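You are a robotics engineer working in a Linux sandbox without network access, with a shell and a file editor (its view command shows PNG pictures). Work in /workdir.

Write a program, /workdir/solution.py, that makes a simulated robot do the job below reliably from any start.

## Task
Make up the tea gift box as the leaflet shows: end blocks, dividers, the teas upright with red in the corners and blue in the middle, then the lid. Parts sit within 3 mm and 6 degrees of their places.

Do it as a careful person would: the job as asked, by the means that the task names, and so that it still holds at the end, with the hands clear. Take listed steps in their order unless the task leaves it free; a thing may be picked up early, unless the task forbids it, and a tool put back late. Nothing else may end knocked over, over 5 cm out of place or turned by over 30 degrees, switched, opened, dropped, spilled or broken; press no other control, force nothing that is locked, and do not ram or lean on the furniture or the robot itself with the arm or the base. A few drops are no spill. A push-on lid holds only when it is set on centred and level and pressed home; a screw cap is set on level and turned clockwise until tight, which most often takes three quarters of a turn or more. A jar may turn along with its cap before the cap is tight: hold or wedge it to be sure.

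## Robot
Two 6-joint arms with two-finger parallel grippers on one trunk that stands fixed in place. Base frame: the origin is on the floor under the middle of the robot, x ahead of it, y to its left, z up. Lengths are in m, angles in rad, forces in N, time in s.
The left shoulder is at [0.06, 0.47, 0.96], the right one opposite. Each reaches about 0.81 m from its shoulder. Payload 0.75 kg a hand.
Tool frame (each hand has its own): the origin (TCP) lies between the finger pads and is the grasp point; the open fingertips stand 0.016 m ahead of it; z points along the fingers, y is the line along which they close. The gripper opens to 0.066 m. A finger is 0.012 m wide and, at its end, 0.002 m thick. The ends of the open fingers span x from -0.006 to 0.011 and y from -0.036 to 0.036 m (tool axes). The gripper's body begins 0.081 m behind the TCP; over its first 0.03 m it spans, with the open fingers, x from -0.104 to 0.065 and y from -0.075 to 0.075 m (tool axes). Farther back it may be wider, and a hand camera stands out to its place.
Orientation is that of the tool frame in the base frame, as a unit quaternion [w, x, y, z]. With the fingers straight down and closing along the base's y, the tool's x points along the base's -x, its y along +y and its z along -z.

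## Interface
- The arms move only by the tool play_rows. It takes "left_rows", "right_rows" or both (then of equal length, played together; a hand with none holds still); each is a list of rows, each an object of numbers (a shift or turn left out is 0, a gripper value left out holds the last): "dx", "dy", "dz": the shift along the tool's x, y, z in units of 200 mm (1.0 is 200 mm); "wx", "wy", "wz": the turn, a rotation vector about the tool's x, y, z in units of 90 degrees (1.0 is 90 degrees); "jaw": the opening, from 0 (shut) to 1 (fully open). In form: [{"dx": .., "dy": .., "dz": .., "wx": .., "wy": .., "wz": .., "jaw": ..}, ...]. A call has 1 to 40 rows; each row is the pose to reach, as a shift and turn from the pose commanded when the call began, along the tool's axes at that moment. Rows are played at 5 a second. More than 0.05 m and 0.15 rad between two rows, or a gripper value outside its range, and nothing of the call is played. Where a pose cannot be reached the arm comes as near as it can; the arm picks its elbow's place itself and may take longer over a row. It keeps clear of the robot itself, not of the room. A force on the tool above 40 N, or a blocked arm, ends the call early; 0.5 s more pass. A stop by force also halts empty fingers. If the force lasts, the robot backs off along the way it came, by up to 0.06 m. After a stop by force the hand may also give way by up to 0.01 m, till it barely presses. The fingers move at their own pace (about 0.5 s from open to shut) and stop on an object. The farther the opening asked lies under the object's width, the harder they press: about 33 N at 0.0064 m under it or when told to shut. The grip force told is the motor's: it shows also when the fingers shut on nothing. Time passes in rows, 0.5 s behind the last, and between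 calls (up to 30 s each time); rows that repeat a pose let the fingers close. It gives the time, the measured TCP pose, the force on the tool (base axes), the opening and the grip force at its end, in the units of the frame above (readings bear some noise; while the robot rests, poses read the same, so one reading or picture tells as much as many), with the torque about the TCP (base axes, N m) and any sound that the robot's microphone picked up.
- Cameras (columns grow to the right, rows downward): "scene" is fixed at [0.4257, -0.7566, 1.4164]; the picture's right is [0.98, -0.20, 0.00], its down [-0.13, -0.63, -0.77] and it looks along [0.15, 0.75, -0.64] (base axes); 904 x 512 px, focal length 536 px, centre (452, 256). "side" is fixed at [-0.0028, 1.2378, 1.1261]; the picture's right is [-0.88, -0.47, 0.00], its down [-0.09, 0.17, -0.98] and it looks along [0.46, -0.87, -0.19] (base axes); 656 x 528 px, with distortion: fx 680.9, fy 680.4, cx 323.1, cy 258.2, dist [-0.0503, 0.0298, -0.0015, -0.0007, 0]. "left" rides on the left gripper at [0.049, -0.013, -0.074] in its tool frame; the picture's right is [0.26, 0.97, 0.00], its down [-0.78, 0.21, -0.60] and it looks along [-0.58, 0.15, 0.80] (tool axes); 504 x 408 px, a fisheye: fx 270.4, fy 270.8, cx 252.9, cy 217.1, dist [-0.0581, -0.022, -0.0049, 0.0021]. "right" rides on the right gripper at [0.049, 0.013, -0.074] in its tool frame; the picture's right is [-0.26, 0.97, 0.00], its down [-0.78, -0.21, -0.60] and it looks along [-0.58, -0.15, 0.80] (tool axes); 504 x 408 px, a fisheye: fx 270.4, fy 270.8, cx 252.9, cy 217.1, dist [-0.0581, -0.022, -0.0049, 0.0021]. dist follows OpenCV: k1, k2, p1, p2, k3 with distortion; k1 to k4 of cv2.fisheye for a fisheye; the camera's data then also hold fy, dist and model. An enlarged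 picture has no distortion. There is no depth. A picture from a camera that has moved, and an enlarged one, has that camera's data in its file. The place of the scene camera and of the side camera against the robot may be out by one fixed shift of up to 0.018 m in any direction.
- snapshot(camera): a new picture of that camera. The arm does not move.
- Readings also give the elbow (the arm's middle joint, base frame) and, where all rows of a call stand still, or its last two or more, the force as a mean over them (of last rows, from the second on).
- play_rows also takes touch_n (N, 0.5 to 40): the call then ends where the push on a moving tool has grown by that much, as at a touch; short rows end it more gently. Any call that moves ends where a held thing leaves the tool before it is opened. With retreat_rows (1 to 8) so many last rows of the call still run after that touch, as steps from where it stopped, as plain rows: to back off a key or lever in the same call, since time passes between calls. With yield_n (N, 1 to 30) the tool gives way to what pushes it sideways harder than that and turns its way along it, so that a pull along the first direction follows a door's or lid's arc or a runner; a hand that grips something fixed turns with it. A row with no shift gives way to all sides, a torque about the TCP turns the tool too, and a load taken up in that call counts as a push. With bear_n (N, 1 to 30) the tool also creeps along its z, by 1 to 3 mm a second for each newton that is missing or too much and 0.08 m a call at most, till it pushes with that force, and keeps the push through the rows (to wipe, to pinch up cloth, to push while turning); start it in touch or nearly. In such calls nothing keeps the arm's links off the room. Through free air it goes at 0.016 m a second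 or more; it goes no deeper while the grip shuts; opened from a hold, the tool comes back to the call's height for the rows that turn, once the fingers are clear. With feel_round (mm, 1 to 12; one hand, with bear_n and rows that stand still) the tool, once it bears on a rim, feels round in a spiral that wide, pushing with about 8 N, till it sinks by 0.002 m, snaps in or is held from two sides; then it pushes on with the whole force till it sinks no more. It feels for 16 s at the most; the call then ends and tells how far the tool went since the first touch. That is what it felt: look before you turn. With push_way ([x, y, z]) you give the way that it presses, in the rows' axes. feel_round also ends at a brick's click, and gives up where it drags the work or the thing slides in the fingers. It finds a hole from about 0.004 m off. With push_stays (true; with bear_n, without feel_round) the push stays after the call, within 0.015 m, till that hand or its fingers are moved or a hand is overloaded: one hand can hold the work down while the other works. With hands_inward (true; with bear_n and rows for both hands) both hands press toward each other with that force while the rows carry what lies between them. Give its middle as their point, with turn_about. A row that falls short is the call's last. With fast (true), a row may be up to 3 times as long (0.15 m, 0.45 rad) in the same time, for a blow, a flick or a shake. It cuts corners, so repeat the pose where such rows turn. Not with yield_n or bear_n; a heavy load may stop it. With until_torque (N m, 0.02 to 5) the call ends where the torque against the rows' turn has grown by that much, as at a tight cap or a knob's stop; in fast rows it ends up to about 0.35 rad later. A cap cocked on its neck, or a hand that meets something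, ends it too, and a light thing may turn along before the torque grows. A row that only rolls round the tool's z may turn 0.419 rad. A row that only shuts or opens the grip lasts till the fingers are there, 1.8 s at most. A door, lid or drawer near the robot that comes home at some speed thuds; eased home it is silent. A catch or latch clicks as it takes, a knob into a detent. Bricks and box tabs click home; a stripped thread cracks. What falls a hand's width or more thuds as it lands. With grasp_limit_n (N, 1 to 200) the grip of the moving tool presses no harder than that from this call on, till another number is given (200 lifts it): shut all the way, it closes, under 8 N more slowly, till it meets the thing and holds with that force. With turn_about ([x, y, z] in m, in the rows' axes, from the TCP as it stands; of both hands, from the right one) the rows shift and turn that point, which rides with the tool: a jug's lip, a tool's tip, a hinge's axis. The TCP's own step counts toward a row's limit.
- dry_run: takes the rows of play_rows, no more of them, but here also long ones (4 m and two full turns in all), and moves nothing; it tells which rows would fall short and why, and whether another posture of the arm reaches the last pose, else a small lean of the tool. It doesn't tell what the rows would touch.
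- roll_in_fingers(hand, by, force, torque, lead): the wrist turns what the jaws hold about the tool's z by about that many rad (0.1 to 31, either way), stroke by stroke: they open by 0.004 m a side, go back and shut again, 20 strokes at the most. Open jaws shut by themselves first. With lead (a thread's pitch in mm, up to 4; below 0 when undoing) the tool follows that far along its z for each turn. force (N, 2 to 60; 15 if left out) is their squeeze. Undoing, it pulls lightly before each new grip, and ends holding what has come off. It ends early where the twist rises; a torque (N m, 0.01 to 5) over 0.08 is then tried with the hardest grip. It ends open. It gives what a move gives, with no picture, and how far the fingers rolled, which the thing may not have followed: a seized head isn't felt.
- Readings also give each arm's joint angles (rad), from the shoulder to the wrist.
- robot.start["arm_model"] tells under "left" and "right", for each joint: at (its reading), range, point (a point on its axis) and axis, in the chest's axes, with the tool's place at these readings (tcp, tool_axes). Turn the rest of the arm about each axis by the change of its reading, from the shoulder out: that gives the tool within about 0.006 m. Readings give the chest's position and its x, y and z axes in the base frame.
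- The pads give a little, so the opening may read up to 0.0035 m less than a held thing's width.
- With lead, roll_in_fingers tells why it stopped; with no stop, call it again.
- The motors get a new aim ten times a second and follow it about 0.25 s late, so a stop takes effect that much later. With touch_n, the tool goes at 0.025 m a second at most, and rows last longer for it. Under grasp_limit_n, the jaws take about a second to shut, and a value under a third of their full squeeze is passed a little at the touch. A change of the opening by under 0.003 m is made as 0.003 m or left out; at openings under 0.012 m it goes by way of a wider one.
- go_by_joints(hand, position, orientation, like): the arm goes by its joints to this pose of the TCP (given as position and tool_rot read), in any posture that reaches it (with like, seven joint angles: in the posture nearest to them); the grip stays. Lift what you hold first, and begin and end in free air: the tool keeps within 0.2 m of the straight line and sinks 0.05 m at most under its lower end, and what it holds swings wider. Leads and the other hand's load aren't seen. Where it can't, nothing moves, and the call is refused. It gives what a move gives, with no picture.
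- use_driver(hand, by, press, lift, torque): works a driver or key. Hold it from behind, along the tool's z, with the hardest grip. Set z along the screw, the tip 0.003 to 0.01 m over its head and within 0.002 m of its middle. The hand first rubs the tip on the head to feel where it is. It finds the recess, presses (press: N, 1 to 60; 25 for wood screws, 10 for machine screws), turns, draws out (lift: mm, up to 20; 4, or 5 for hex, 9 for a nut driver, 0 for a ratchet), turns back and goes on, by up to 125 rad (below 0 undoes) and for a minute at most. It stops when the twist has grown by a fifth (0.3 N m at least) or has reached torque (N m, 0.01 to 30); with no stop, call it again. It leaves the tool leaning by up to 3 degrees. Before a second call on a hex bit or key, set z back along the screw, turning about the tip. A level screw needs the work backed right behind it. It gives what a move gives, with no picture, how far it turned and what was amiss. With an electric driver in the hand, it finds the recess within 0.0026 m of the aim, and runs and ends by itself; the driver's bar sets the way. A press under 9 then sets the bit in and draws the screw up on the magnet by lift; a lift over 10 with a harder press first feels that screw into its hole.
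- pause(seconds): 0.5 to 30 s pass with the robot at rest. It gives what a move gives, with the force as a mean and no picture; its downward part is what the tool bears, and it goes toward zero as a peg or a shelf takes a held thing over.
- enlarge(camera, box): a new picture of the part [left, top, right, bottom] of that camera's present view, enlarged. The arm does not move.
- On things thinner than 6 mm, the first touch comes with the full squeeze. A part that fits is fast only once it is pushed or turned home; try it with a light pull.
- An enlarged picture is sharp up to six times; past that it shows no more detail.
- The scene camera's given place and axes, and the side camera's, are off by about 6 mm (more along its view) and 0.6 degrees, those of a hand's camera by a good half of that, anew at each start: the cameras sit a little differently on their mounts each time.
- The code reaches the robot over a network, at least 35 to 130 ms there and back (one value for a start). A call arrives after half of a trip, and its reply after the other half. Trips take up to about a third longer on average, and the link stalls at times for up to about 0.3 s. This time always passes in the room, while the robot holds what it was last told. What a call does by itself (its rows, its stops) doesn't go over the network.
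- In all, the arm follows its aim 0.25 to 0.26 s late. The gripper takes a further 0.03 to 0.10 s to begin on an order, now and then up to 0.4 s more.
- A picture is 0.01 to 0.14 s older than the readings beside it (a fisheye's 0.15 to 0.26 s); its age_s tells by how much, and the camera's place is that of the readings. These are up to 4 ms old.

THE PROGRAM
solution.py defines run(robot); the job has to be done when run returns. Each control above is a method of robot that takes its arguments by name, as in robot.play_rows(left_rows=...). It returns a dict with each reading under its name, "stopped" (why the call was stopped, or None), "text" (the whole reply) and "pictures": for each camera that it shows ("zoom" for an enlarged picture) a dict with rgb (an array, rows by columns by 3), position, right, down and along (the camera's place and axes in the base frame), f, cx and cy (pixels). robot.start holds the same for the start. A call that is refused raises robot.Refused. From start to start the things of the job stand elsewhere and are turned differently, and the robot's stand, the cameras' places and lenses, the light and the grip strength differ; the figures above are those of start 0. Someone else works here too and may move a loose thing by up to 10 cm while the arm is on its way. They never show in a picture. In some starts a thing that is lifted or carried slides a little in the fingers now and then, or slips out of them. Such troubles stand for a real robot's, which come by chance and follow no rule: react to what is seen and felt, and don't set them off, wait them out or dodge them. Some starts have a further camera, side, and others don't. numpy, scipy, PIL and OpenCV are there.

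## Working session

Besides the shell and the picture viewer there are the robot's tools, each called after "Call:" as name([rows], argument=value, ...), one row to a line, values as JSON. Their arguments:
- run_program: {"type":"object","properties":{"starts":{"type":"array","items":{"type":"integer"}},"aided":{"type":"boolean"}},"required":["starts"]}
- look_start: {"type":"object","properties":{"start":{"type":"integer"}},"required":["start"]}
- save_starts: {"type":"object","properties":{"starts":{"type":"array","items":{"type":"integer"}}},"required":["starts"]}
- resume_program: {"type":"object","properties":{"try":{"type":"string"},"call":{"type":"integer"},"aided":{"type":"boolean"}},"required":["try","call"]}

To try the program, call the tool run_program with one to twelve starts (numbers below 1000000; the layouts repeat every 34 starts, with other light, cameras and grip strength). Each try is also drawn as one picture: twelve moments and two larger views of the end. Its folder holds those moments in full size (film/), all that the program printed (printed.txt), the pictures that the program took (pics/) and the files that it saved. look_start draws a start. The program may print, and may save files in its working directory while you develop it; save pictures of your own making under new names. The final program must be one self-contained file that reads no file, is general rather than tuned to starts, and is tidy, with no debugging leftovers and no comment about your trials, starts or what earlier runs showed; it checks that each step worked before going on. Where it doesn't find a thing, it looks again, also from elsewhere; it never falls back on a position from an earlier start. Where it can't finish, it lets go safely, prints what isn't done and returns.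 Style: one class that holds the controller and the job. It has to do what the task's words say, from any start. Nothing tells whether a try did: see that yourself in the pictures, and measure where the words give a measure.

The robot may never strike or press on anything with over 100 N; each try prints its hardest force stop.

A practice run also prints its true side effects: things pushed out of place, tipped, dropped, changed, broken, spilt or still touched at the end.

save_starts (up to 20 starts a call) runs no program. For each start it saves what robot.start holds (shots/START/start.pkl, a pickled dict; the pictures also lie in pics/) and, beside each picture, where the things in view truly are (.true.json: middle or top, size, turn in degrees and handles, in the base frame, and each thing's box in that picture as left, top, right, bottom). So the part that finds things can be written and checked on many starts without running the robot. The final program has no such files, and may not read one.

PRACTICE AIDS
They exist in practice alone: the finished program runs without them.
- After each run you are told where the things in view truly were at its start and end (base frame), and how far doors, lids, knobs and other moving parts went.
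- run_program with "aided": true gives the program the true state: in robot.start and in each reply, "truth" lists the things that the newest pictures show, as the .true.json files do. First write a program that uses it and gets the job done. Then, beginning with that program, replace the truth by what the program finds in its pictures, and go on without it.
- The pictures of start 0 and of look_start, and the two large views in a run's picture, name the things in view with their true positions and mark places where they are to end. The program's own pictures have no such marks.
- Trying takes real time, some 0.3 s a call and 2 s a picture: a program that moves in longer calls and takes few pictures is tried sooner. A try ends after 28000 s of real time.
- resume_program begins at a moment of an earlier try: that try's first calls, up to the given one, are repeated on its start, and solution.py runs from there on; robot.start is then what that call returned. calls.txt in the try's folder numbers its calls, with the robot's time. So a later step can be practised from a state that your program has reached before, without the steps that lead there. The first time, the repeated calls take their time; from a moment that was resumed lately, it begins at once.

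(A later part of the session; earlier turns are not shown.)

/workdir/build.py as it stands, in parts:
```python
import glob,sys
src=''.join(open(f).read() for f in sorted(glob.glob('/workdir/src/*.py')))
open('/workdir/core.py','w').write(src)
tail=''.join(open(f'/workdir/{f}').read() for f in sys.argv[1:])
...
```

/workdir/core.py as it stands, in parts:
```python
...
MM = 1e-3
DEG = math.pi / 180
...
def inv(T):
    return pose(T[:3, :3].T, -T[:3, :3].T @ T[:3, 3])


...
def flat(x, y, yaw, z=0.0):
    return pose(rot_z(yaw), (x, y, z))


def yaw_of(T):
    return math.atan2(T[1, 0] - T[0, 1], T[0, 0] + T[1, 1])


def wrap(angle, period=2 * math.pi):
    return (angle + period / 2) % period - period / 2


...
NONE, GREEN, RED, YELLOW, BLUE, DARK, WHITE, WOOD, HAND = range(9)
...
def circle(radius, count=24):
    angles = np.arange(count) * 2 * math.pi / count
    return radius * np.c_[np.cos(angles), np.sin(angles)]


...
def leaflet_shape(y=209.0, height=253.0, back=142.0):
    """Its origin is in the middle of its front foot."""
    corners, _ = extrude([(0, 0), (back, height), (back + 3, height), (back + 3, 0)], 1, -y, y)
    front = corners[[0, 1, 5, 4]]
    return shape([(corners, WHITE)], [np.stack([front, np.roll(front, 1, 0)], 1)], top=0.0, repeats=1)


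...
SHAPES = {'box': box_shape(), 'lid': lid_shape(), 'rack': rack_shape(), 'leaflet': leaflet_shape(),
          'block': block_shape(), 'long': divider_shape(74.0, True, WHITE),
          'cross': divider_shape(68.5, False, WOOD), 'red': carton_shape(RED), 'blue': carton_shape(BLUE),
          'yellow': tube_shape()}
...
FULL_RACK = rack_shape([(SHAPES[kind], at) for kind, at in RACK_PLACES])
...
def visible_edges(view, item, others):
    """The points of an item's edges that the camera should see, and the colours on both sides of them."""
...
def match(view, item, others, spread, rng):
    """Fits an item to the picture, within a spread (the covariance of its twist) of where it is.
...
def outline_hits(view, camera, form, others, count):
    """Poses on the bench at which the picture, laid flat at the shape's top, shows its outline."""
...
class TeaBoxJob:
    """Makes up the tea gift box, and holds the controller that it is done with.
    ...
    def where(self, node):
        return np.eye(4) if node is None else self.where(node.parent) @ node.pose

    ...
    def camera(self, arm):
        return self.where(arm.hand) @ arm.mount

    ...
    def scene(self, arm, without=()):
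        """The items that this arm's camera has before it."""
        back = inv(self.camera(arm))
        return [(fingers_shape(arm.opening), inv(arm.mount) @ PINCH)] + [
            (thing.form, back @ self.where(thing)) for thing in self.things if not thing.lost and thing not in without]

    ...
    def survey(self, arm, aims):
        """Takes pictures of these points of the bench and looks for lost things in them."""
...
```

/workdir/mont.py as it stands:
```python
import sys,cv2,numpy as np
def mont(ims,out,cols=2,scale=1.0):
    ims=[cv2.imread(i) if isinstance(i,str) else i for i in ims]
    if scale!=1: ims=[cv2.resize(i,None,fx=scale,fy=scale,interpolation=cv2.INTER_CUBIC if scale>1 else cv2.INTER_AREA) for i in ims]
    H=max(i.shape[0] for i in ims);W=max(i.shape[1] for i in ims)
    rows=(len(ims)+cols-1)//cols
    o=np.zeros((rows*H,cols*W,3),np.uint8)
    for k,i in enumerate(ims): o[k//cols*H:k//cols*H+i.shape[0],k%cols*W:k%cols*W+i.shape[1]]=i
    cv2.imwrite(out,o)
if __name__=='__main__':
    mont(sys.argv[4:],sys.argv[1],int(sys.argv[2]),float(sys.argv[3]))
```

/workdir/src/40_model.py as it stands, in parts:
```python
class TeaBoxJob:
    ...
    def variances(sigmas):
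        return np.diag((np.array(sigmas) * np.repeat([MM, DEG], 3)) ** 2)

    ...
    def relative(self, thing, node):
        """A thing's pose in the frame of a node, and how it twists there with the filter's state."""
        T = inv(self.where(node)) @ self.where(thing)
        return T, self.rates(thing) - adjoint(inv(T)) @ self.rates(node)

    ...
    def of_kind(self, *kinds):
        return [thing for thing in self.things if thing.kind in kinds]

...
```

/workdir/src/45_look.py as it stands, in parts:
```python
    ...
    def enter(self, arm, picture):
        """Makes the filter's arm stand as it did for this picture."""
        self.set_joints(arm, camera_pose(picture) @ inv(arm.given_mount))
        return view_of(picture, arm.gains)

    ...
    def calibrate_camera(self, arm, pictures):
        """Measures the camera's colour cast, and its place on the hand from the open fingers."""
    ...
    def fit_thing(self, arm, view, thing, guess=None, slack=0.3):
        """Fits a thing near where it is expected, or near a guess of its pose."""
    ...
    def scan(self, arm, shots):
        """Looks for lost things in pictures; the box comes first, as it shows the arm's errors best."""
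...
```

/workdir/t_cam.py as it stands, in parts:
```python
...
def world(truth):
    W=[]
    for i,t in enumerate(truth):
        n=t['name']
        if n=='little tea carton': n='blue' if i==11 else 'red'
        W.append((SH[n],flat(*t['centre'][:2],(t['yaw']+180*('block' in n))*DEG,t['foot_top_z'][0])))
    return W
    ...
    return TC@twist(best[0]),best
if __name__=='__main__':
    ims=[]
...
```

Call:
run_program(starts=[0,1,2,3])

```text
start 0: the program ran to its end; ended at 28 s after 22 calls; force stops 0; side effects: none; picture: runs/012_start0/film.png
truly, at the start (base frame, m): tea gift box middle [0.53, 0.131, 0.76], turned -30.0 degrees; grooved end block middle [0.699, 0.091, 0.768], turned 22.0 degrees; grooved end block middle [0.699, -0.129, 0.768], turned -76.0 degrees; long divider middle [0.407, 0.381, 0.768], turned -99.0 degrees; cross divider middle [0.438, 0.376, 0.768], turned -99.0 degrees; long divider middle [0.47, 0.371, 0.768], turned -99.0 degrees; cross divider middle [0.502, 0.366, 0.768], turned -99.0 degrees; little tea carton middle [0.416, -0.375, 0.766], turned -68.0 degrees; tea tube middle [0.593, -0.057, 0.766], turned 158.0 degrees; little tea carton middle [0.705, -0.269, 0.766], turned 84.0 degrees; tea tube middle [0.491, -0.064, 0.766], turned -93.0 degrees; little tea carton middle [0.612, -0.373, 0.766], turned -101.0 degrees; tea tube middle [0.575, -0.281, 0.766], turned 64.0 degrees; little tea carton middle [0.426, -0.125, 0.766], turned 89.0 degrees; tea tube middle [0.431, -0.284, 0.766], turned 129.0 degrees; little tea carton middle [0.582, -0.138, 0.766], turned -157.0 degrees
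truly, at the end (base frame, m): tea gift box middle [0.53, 0.131, 0.76], turned -30.0 degrees; grooved end block middle [0.699, 0.091, 0.768], turned 22.0 degrees; grooved end block middle [0.699, -0.129, 0.768], turned -76.0 degrees; long divider middle [0.407, 0.381, 0.768], turned -99.0 degrees; cross divider middle [0.438, 0.376, 0.768], turned -99.0 degrees; long divider middle [0.47, 0.371, 0.768], turned -99.0 degrees; cross divider middle [0.502, 0.366, 0.768], turned -99.0 degrees; little tea carton middle [0.416, -0.375, 0.766], turned -68.0 degrees; tea tube middle [0.593, -0.057, 0.766], turned 158.0 degrees; little tea carton middle [0.705, -0.269, 0.766], turned 84.0 degrees; tea tube middle [0.491, -0.064, 0.766], turned -93.0 degrees; little tea carton middle [0.612, -0.373, 0.766], turned -101.0 degrees; tea tube middle [0.575, -0.281, 0.766], turned 64.0 degrees; little tea carton middle [0.426, -0.125, 0.766], turned 89.0 degrees; tea tube middle [0.431, -0.284, 0.766], turned 129.0 degrees; little tea carton middle [0.582, -0.138, 0.766], turned -157.0 degrees

start 1: the program ran to its end; ended at 31 s after 22 calls; force stops 0; side effects: none; picture: runs/012_start1/film.png
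truly, at the start (base frame, m): tea gift box middle [0.503, 0.043, 0.76], turned 119.0 degrees; grooved end block middle [0.538, -0.121, 0.768], turned -81.0 degrees; grooved end block middle [0.564, -0.184, 0.768], turned -98.0 degrees; long divider middle [0.321, 0.311, 0.768], turned -73.0 degrees; cross divider middle [0.352, 0.321, 0.768], turned -73.0 degrees; long divider middle [0.382, 0.33, 0.768], turned -73.0 degrees; cross divider middle [0.413, 0.339, 0.768], turned -73.0 degrees; little tea carton middle [0.513, -0.252, 0.766], turned -113.0 degrees; tea tube middle [0.367, -0.333, 0.766], turned 167.0 degrees; little tea carton middle [0.506, -0.327, 0.766], turned -176.0 degrees; tea tube middle [0.339, -0.199, 0.766], turned 131.0 degrees; little tea carton middle [0.332, -0.473, 0.766], turned 179.0 degrees; tea tube middle [0.357, -0.112, 0.766], turned -155.0 degrees; little tea carton middle [0.351, 0.12, 0.766], turned -176.0 degrees; tea tube middle [0.599, -0.248, 0.766], turned -46.0 degrees; little tea carton middle [0.29, 0.027, 0.766], turned -143.0 degrees
truly, at the end (base frame, m): tea gift box middle [0.503, 0.043, 0.76], turned 119.0 degrees; grooved end block middle [0.538, -0.121, 0.768], turned -81.0 degrees; grooved end block middle [0.564, -0.184, 0.768], turned -98.0 degrees; long divider middle [0.321, 0.311, 0.768], turned -73.0 degrees; cross divider middle [0.352, 0.321, 0.768], turned -73.0 degrees; long divider middle [0.382, 0.33, 0.768], turned -73.0 degrees; cross divider middle [0.413, 0.339, 0.768], turned -73.0 degrees; little tea carton middle [0.513, -0.252, 0.766], turned -113.0 degrees; tea tube middle [0.367, -0.333, 0.766], turned 167.0 degrees; little tea carton middle [0.506, -0.327, 0.766], turned -176.0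 degrees; tea tube middle [0.339, -0.199, 0.766], turned 131.0 degrees; little tea carton middle [0.332, -0.473, 0.766], turned 179.0 degrees; tea tube middle [0.357, -0.112, 0.766], turned -155.0 degrees; little tea carton middle [0.351, 0.12, 0.766], turned -176.0 degrees; tea tube middle [0.599, -0.248, 0.766], turned -46.0 degrees; little tea carton middle [0.29, 0.027, 0.766], turned -143.0 degrees

start 2: the program ran to its end; ended at 28 s after 22 calls; force stops 0; side effects: none; picture: runs/012_start2/film.png
truly, at the start (base frame, m): tea gift box middle [0.568, 0.108, 0.76], turned -50.0 degrees; grooved end block middle [0.485, -0.111, 0.768], turned 94.0 degrees; grooved end block middle [0.504, -0.386, 0.768], turned 97.0 degrees; long divider middle [0.351, 0.328, 0.768], turned -78.0 degrees; cross divider middle [0.382, 0.335, 0.768], turned -78.0 degrees; long divider middle [0.413, 0.341, 0.768], turned -78.0 degrees; cross divider middle [0.445, 0.348, 0.768], turned -78.0 degrees; little tea carton middle [0.464, -0.199, 0.766], turned -21.0 degrees; tea tube middle [0.36, -0.012, 0.766], turned 82.0 degrees; little tea carton middle [0.302, -0.213, 0.766], turned 157.0 degrees; tea tube middle [0.324, -0.307, 0.766], turned 84.0 degrees; little tea carton middle [0.766, -0.303, 0.766], turned -47.0 degrees; tea tube middle [0.373, -0.104, 0.766], turned -27.0 degrees; little tea carton middle [0.503, -0.454, 0.766], turned -13.0 degrees; tea tube middle [0.444, -0.309, 0.766], turned -18.0 degrees; little tea carton middle [0.642, -0.327, 0.766], turned -62.0 degrees
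truly, at the end (base frame, m): tea gift box middle [0.568, 0.108, 0.76], turned -50.0 degrees; grooved end block middle [0.485, -0.111, 0.768], turned 94.0 degrees; grooved end block middle [0.504, -0.386, 0.768], turned 97.0 degrees; long divider middle [0.351, 0.328, 0.768], turned -78.0 degrees; cross divider middle [0.382, 0.335, 0.768], turned -78.0 degrees; long divider middle [0.413, 0.341, 0.768], turned -78.0 degrees; cross divider middle [0.445, 0.348, 0.768], turned -78.0 degrees; little tea carton middle [0.464, -0.199, 0.766], turned -21.0 degrees; tea tube middle [0.36, -0.012, 0.766], turned 82.0 degrees; little tea carton middle [0.302, -0.213, 0.766], turned 157.0 degrees; tea tube middle [0.324, -0.307, 0.766], turned 84.0 degrees; little tea carton middle [0.766, -0.303, 0.766], turned -47.0 degrees; tea tube middle [0.373, -0.104, 0.766], turned -27.0 degrees; little tea carton middle [0.503, -0.454, 0.766], turned -13.0 degrees; tea tube middle [0.444, -0.309, 0.766], turned -18.0 degrees; little tea carton middle [0.642, -0.327, 0.766], turned -62.0 degrees

start 3: the program ran to its end; ended at 30 s after 22 calls; force stops 0; side effects: none; picture: runs/012_start3/film.png
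truly, at the start (base frame, m): tea gift box middle [0.496, 0.148, 0.76], turned 1.0 degrees; grooved end block middle [0.642, 0.015, 0.768], turned -10.0 degrees; grooved end block middle [0.572, -0.185, 0.768], turned 133.0 degrees; long divider middle [0.387, 0.344, 0.768], turned -94.0 degrees; cross divider middle [0.419, 0.341, 0.768], turned -94.0 degrees; long divider middle [0.451, 0.339, 0.768], turned -94.0 degrees; cross divider middle [0.483, 0.337, 0.768], turned -94.0 degrees; little tea carton middle [0.498, -0.313, 0.766], turned 129.0 degrees; tea tube middle [0.745, -0.338, 0.766], turned 68.0 degrees; little tea carton middle [0.351, -0.356, 0.766], turned 112.0 degrees; tea tube middle [0.515, 0.0, 0.766], turned -156.0 degrees; little tea carton middle [0.617, -0.329, 0.766], turned -168.0 degrees; tea tube middle [0.423, -0.07, 0.766], turned -177.0 degrees; little tea carton middle [0.59, -0.437, 0.766], turned 127.0 degrees; tea tube middle [0.439, -0.21, 0.766], turned 137.0 degrees; little tea carton middle [0.469, -0.48, 0.766], turned 35.0 degrees
truly, at the end (base frame, m): tea gift box middle [0.496, 0.148, 0.76], turned 1.0 degrees; grooved end block middle [0.642, 0.015, 0.768], turned -10.0 degrees; grooved end block middle [0.572, -0.185, 0.768], turned 133.0 degrees; long divider middle [0.387, 0.344, 0.768], turned -94.0 degrees; cross divider middle [0.419, 0.341, 0.768], turned -94.0 degrees; long divider middle [0.451, 0.339, 0.768], turned -94.0 degrees; cross divider middle [0.483, 0.337, 0.768], turned -94.0 degrees; little tea carton middle [0.498, -0.313, 0.766], turned 129.0 degrees; tea tube middle [0.745, -0.338, 0.766], turned 68.0 degrees; little tea carton middle [0.351, -0.356, 0.766], turned 112.0 degrees;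 tea tube middle [0.515, 0.0, 0.766], turned -156.0 degrees; little tea carton middle [0.617, -0.329, 0.766], turned -168.0 degrees; tea tube middle [0.423, -0.07, 0.766], turned -177.0 degrees; little tea carton middle [0.59, -0.437, 0.766], turned 127.0 degrees; tea tube middle [0.439, -0.21, 0.766], turned 137.0 degrees; little tea carton middle [0.469, -0.48, 0.766], turned 35.0 degrees
```

```bash
cd /workdir; cat > dev.py <<'EOF'
import os
os.environ['OMP_NUM_THREADS']='1'; os.environ['OPENBLAS_NUM_THREADS']='1'
import pickle,sys,time,json,glob,copy
_src=''.join(open(f).read() for f in sorted(glob.glob('/workdir/src/*.py')))
open('/workdir/core.py','w').write(_src)
exec(compile(_src,'/workdir/core.py','exec'))
cv2.setNumThreads(1)
from mont import mont
np.set_printoptions(precision=2,suppress=True,linewidth=200)
U6=np.array([MM]*3+[DEG]*3)
def kind_of(i,t):
    n=t['name']
    return {'tea gift box':'box','grooved end block':'block','long divider':'long','cross divider':'cross','tea tube':'yellow'}.get(n) or ('blue' if i==11 else 'red')
def true_things(truth): return [(kind_of(i,t),flat(*t['centre'][:2],(t['yaw']+180*('block' in t['name']))*DEG,t['foot_top_z'][0]-.74)) for i,t in enumerate(truth)]
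def draw(im,m,col=None,txt=None):
    for p,b in zip(m.samples.pixel,m.borne): cv2.circle(im,(int(p[0]*16),int(p[1]*16)),13,col or ((255,0,255) if b>.5 else (0,0,255)),-1,cv2.LINE_AA,4)
    if txt: p=m.samples.pixel.mean(0); cv2.putText(im,txt,(int(p[0])-25,int(p[1])),0,.42,(0,0,0),3); cv2.putText(im,txt,(int(p[0])-25,int(p[1])),0,.42,(255,255,0),1)
def load(path):
    d=pickle.load(open(path,'rb')); job=TeaBoxJob.__new__(TeaBoxJob); vars(job).update(d['state']); job.robot=None
    for t in job.things: t.form=FULL_RACK if t.kind=='rack' and len(t.form.solids)>1 else SHAPES[t.kind]
    return job,d
def bgr(p): return np.ascontiguousarray(p['rgb'][...,::-1])
def wire(job,arm,view,im,col=(0,255,255)):
    back=inv(job.camera(arm))
    for t in job.things:
        if t.lost: continue
        s=visible_edges(view,(t.form,back@job.where(t)),job.scene(arm,[t]))
        for p in s.pixel: cv2.circle(im,(int(p[0]*16),int(p[1]*16)),10,col,-1,cv2.LINE_AA,4)
    return im
EOF
ls shots/0 shots/0/pics; cat > t_a.py <<'EOF'
from dev import *
job,d=load(f'runs/012_start{sys.argv[1]}/st/survey.pkl')
mont([bgr(p) for h in('left','right') for p in d['shots'][h]],'v/a.png',5,0.7)
print(d['shots']['left'][0]['rgb'].shape,d['shots']['left'][0]['f'])
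for a in job.arms: print(a.lag*1e3)
EOF
python t_a.py 1
```

```text
shots/0:
pics
start.pkl

shots/0/pics:
000_left.json
000_left.png
000_left.true.json
000_right.json
000_right.png
000_right.true.json
000_scene.json
000_scene.png
000_scene.true.json
000_side.json
000_side.png
000_side.true.json
(504, 504, 3) 299.2
[[ 2.43 -3.77 -6.86 -5.48  2.23  1.2 ]
 [ 0.28 19.93  5.15  0.07  7.18  1.42]]
[[  3.    -3.73  -2.   -11.78  -5.24  -1.5 ]
 [  6.15  16.6   11.76   4.    -1.     4.46]]
```

View /workdir/v/a.png

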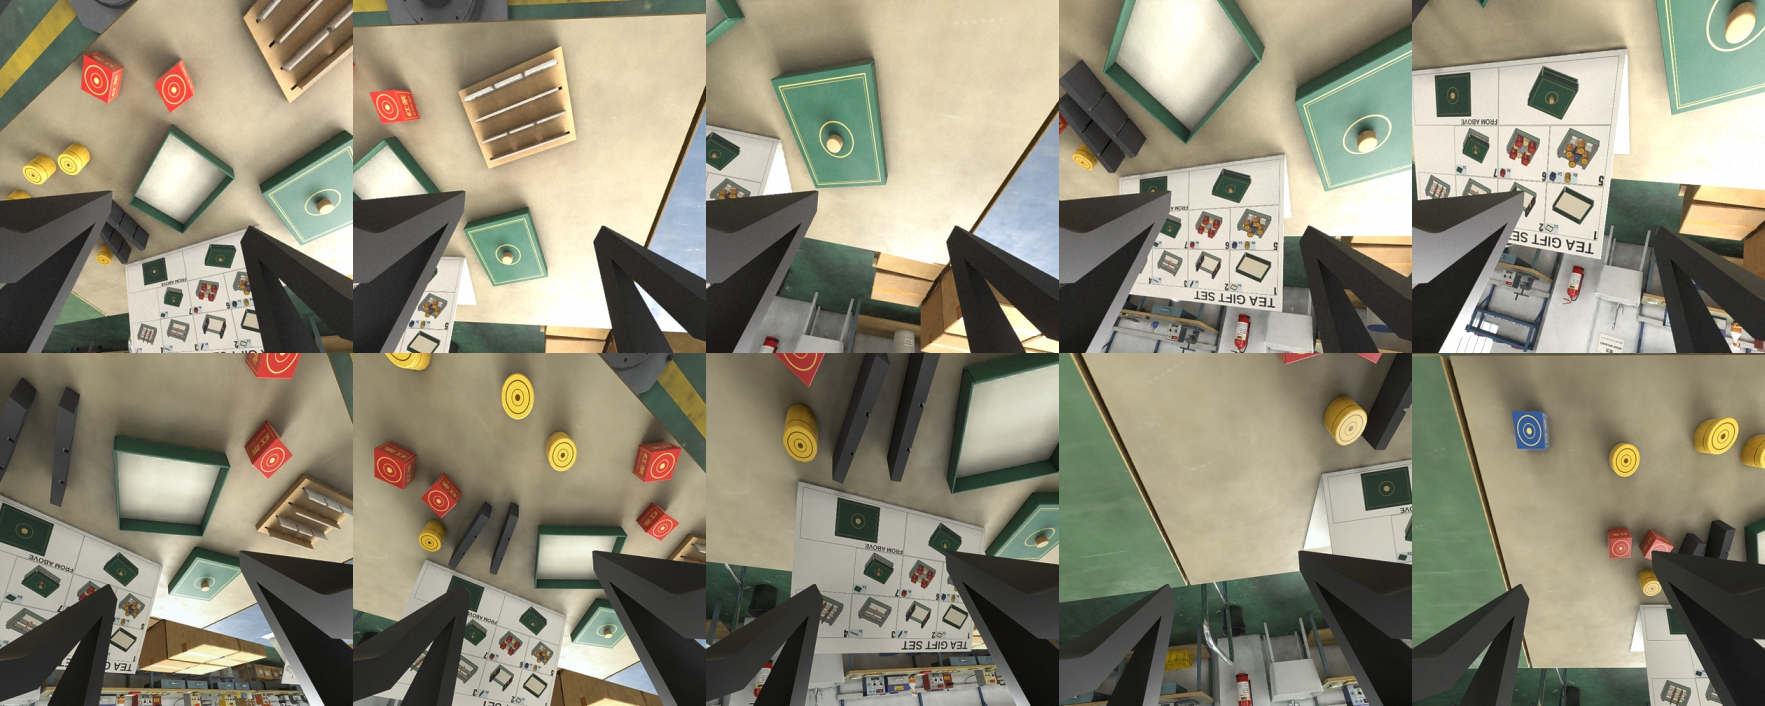

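```bash
cd /workdir; cat > t_scan.py <<'EOF'
from dev import *
def report(job,k):
    truth=true_things(json.load(open(f'shots/{k%34}/pics/000_scene.true.json')) if False else TRUTH(k))
    out=[];worst=0;bad=[]
    for t in job.things:
        if t.lost: bad.append('LOST '+t.kind); continue
        T=job.where(t)
        if t.kind=='rack':
            c=[P for kk,P in truth if kk in('long','cross')]; P=c[0].copy(); P[:3,3]=np.mean([x[:3,3] for x in c],0); cand=[P]
        else: cand=[P for kk,P in truth if kk==t.kind]
        if not cand: out.append(f'{t.kind} {T[0,3]:.3f} {T[1,3]:.3f} {yaw_of(T)/DEG:.0f}'); continue
        P=min(cand,key=lambda P:np.linalg.norm(P[:2,3]-T[:2,3])); d=np.linalg.norm(P[:2,3]-T[:2,3])/MM
        a=wrap(yaw_of(T)-yaw_of(P),2*math.pi/max(t.form.repeats,2 if t.kind=='block' else 1))/DEG*(t.kind!='yellow')
        worst=max(worst,d)
        if d>15 or abs(a)>5: bad.append(f'BAD {t.kind} {d:.0f} {a:.0f}')
    return f'worst {worst:.1f} {bad} {out}'
def TRUTH(k):
    best=[]
    for f in glob.glob(f'shots/{k%34}/pics/*.true.json'):
        t=json.load(open(f)); t=t['things'] if isinstance(t,dict) else t
        if len(t)>len(best): best=t
    return best
if __name__=='__main__':
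  for run in sys.argv[1:]:
    k=int(run.split('start')[1]); job,d=load(f'runs/{run}/st/survey.pkl'); t0=time.time()
    for arm in job.arms:
        shots=d['shots'][arm.name]; job.calibrate_camera(arm,shots)
        for _ in range(2):
            if any(t.lost for t in job.things): job.scan(arm,shots)
    print(run,f'{time.time()-t0:.0f}s',report(job,k),[a.offsets/DEG for a in job.arms],flush=True)
    ims=[]
    for arm in job.arms:
        for p in d['shots'][arm.name]: ims.append(wire(job,arm,job.enter(arm,p),bgr(p)))
    mont(ims,f'v/s{k}.png',5,0.7)
EOF
python -c "
import json,glob
for k in range(34):
    print(k,[len(json.load(open(f))) for f in sorted(glob.glob(f'shots/{k}/pics/*.true.json'))],end='; ')
t=json.load(open('shots/0/pics/000_scene.true.json')); print(type(t), t[0] if isinstance(t,list) else t.keys())"; python t_scan.py 012_start0 012_start1 & python t_scan.py 012_start2 012_start3; wait
```

```text
0 [2, 2, 2, 2]; 1 [2, 2, 2, 2]; 2 [2, 2, 2, 2]; 3 [2, 2, 2, 2]; 4 [2, 2, 2, 2]; 5 [2, 2, 2, 2]; 6 [2, 2, 2, 2]; 7 [2, 2, 2, 2]; 8 [2, 2, 2, 2]; 9 [2, 2, 2, 2]; 10 [2, 2, 2, 2]; 11 [2, 2, 2, 2]; 12 [2, 2, 2, 2]; 13 [2, 2, 2, 2]; 14 [2, 2, 2, 2]; 15 [2, 2, 2, 2]; 16 [2, 2, 2, 2]; 17 [2, 2, 2, 2]; 18 [2, 2, 2, 2]; 19 [2, 2, 2, 2]; 20 [2, 2, 2, 2]; 21 [2, 2, 2, 2]; 22 [2, 2, 2, 2]; 23 [2, 2, 2, 2]; 24 [2, 2, 2, 2]; 25 [2, 2, 2, 2]; 26 [2, 2, 2, 2]; 27 [2, 2, 2, 2]; 28 [2, 2, 2, 2]; 29 [2, 2, 2, 2]; 30 [2, 2, 2, 2]; 31 [2, 2, 2, 2]; 32 [2, 2, 2, 2]; 33 [2, 2, 2, 2]; <class 'dict'> dict_keys(['time_s', 'things'])
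012_start0 19s worst 12.1 ['BAD rack 7 -179'] ['lid 0.636 0.422 -84', 'leaflet 0.856 0.078 3'] [array([ 0.47,  0.26, -0.5 ,  0.02,  1.21,  1.86]), array([ 2.37,  0.31, -0.38, -6.94, -2.04,  4.18])]
012_start2 35s worst 10.1 ['LOST blue'] ['lid 0.597 0.428 91', 'leaflet 0.728 0.180 7'] [array([ 0.03, -0.31,  0.02, -0.18, -2.41, -0.05]), array([ 1.06,  0.19,  0.1 , -2.4 , -3.18,  6.48])]
012_start1 21s worst 11.2 [] ['lid 0.647 0.302 17', 'leaflet 0.685 -0.027 1'] [array([ 1.52, -0.46, -0.32, -2.91,  0.91, -1.68]), array([ 0.41, -0.09, -0.42, -0.12, -1.51, -2.88])]
012_start3 17s worst 18.3 ['BAD rack 11 -180', 'BAD red 15 0', 'BAD yellow 18 -0', 'BAD blue 16 1'] ['lid 0.695 0.262 -88', 'leaflet 0.802 0.166 -0'] [array([-0.52, -0.21, -0.12,  2.86,  1.44,  1.49]), array([ 2.19,  0.87, -0.71, -7.49,  0.06, -2.85])]
```

```bash
cd /workdir; python mont.py v/a.png 1 1 v/s2.png v/s3.png
```

```text
(no output)
```

View /workdir/v/a.png

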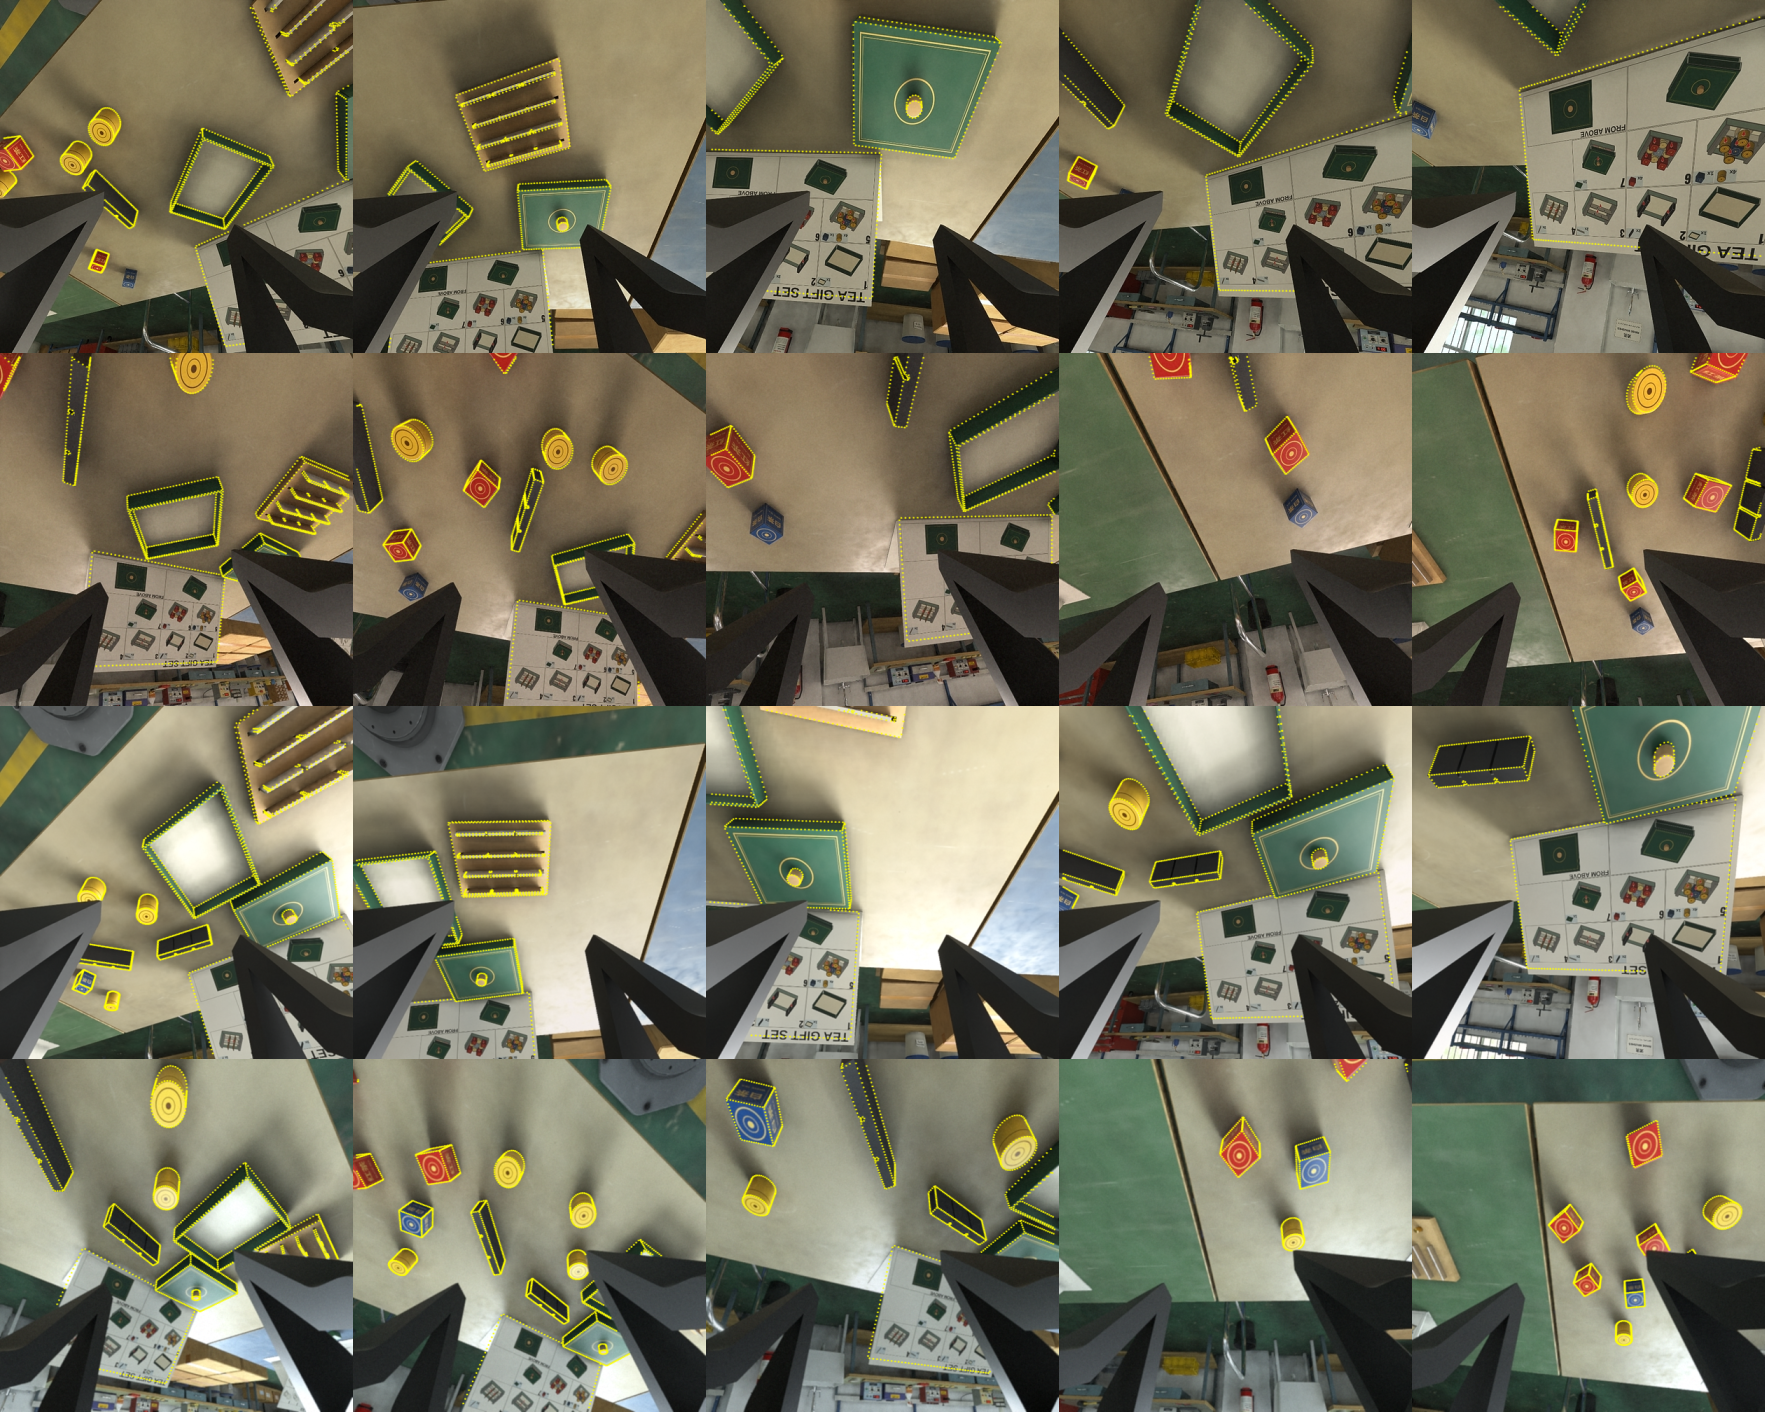

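```bash
cd /workdir; cat > t_a.py <<'EOF'
from dev import *
job,d=load(f'runs/012_start2/st/survey.pkl')
for arm in job.arms:
    shots=d['shots'][arm.name]; job.calibrate_camera(arm,shots); job.scan(arm,shots)
t=job.of_kind('blue')[0]; ims=[]
for p in shots[2:4]:
    v=job.enter(arm,p); im=bgr(p)
    for g in outline_hits(v,job.camera(arm),t.form,job.scene(arm)[:1],4):
        f=job.fit_thing(arm,v,t,g)
        if f: print(g[:2,3],f.support,f.cover,f.share); draw(im,f)
    ims+=[im,cv2.cvtColor((v.maps[BLUE]*255).astype('uint8'),8)]
mont(ims,'v/a.png',4,0.9)
EOF
python t_a.py; cat > t_b.py <<'EOF'
from dev import *
import itertools
res={}
for k in range(4):
    job,d=load(f'runs/012_start{k}/st/survey.pkl')
    arm=job.arms[0]; shots=d['shots'][arm.name]; job.calibrate_camera(arm,shots); job.scan(arm,shots); t=job.leaflet
    vs=[]
    for p in shots:
        v=job.enter(arm,p); T,r=job.relative(t,arm.hand); vs.append((v,inv(arm.mount)@T,job.scene(arm,[t]),r@job.cov@r.T+job.variances((4,6,0,0,0,1))))
    for y,L,a in itertools.product((209,215,221),(290,300,310,320),(27,30,33)):
        f=leaflet_shape(y,L*math.cos(a*DEG),L*math.sin(a*DEG))
        fits=[match(v,(f,T),o,S,job.rng) for v,T,o,S in vs]
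        res.setdefault((y,L,a),[]).append(np.average([m.support for m in fits if m],weights=[m.share for m in fits if m]))
for k in sorted(res,key=lambda k:-np.mean(res[k]))[:8]: print(k,np.array(res[k]))
EOF
python t_b.py
```

```text
[ 0.78 -0.3 ] 0.9931478560393929 0.45067718625068665 10.58563042270433
[ 0.75 -0.29] 0.48812823208366407 0.22206281125545502 10.58563042270433
[ 0.66 -0.32] 0.9610918705080903 0.0 5.75306001233931
[ 0.7  -0.31] 0.3407990467267942 0.0 5.676352545508118
[ 0.78 -0.3 ] 0.9960578042833793 0.3692770302295685 10.58563042270433
[ 0.75 -0.32] 0.6654183019123323 0.2733933925628662 10.58563042270433
[ 0.72 -0.33] 0.5764890382538984 0.10337505489587784 8.898066152418131
[ 0.66 -0.32] 1.0 0.0 8.130991484106223
(215, 310, 30) [1. 1. 1. 1.]
(209, 300, 30) [0.99 1.   1.   0.98]
(209, 300, 27) [0.98 0.99 0.98 0.97]
(215, 310, 33) [0.99 0.99 0.98 0.96]
(209, 310, 30) [0.99 0.93 1.   0.98]
(215, 300, 30) [0.97 1.   0.99 0.92]
(209, 310, 33) [0.99 0.95 0.97 0.97]
(215, 300, 27) [0.97 0.98 0.98 0.87]
```

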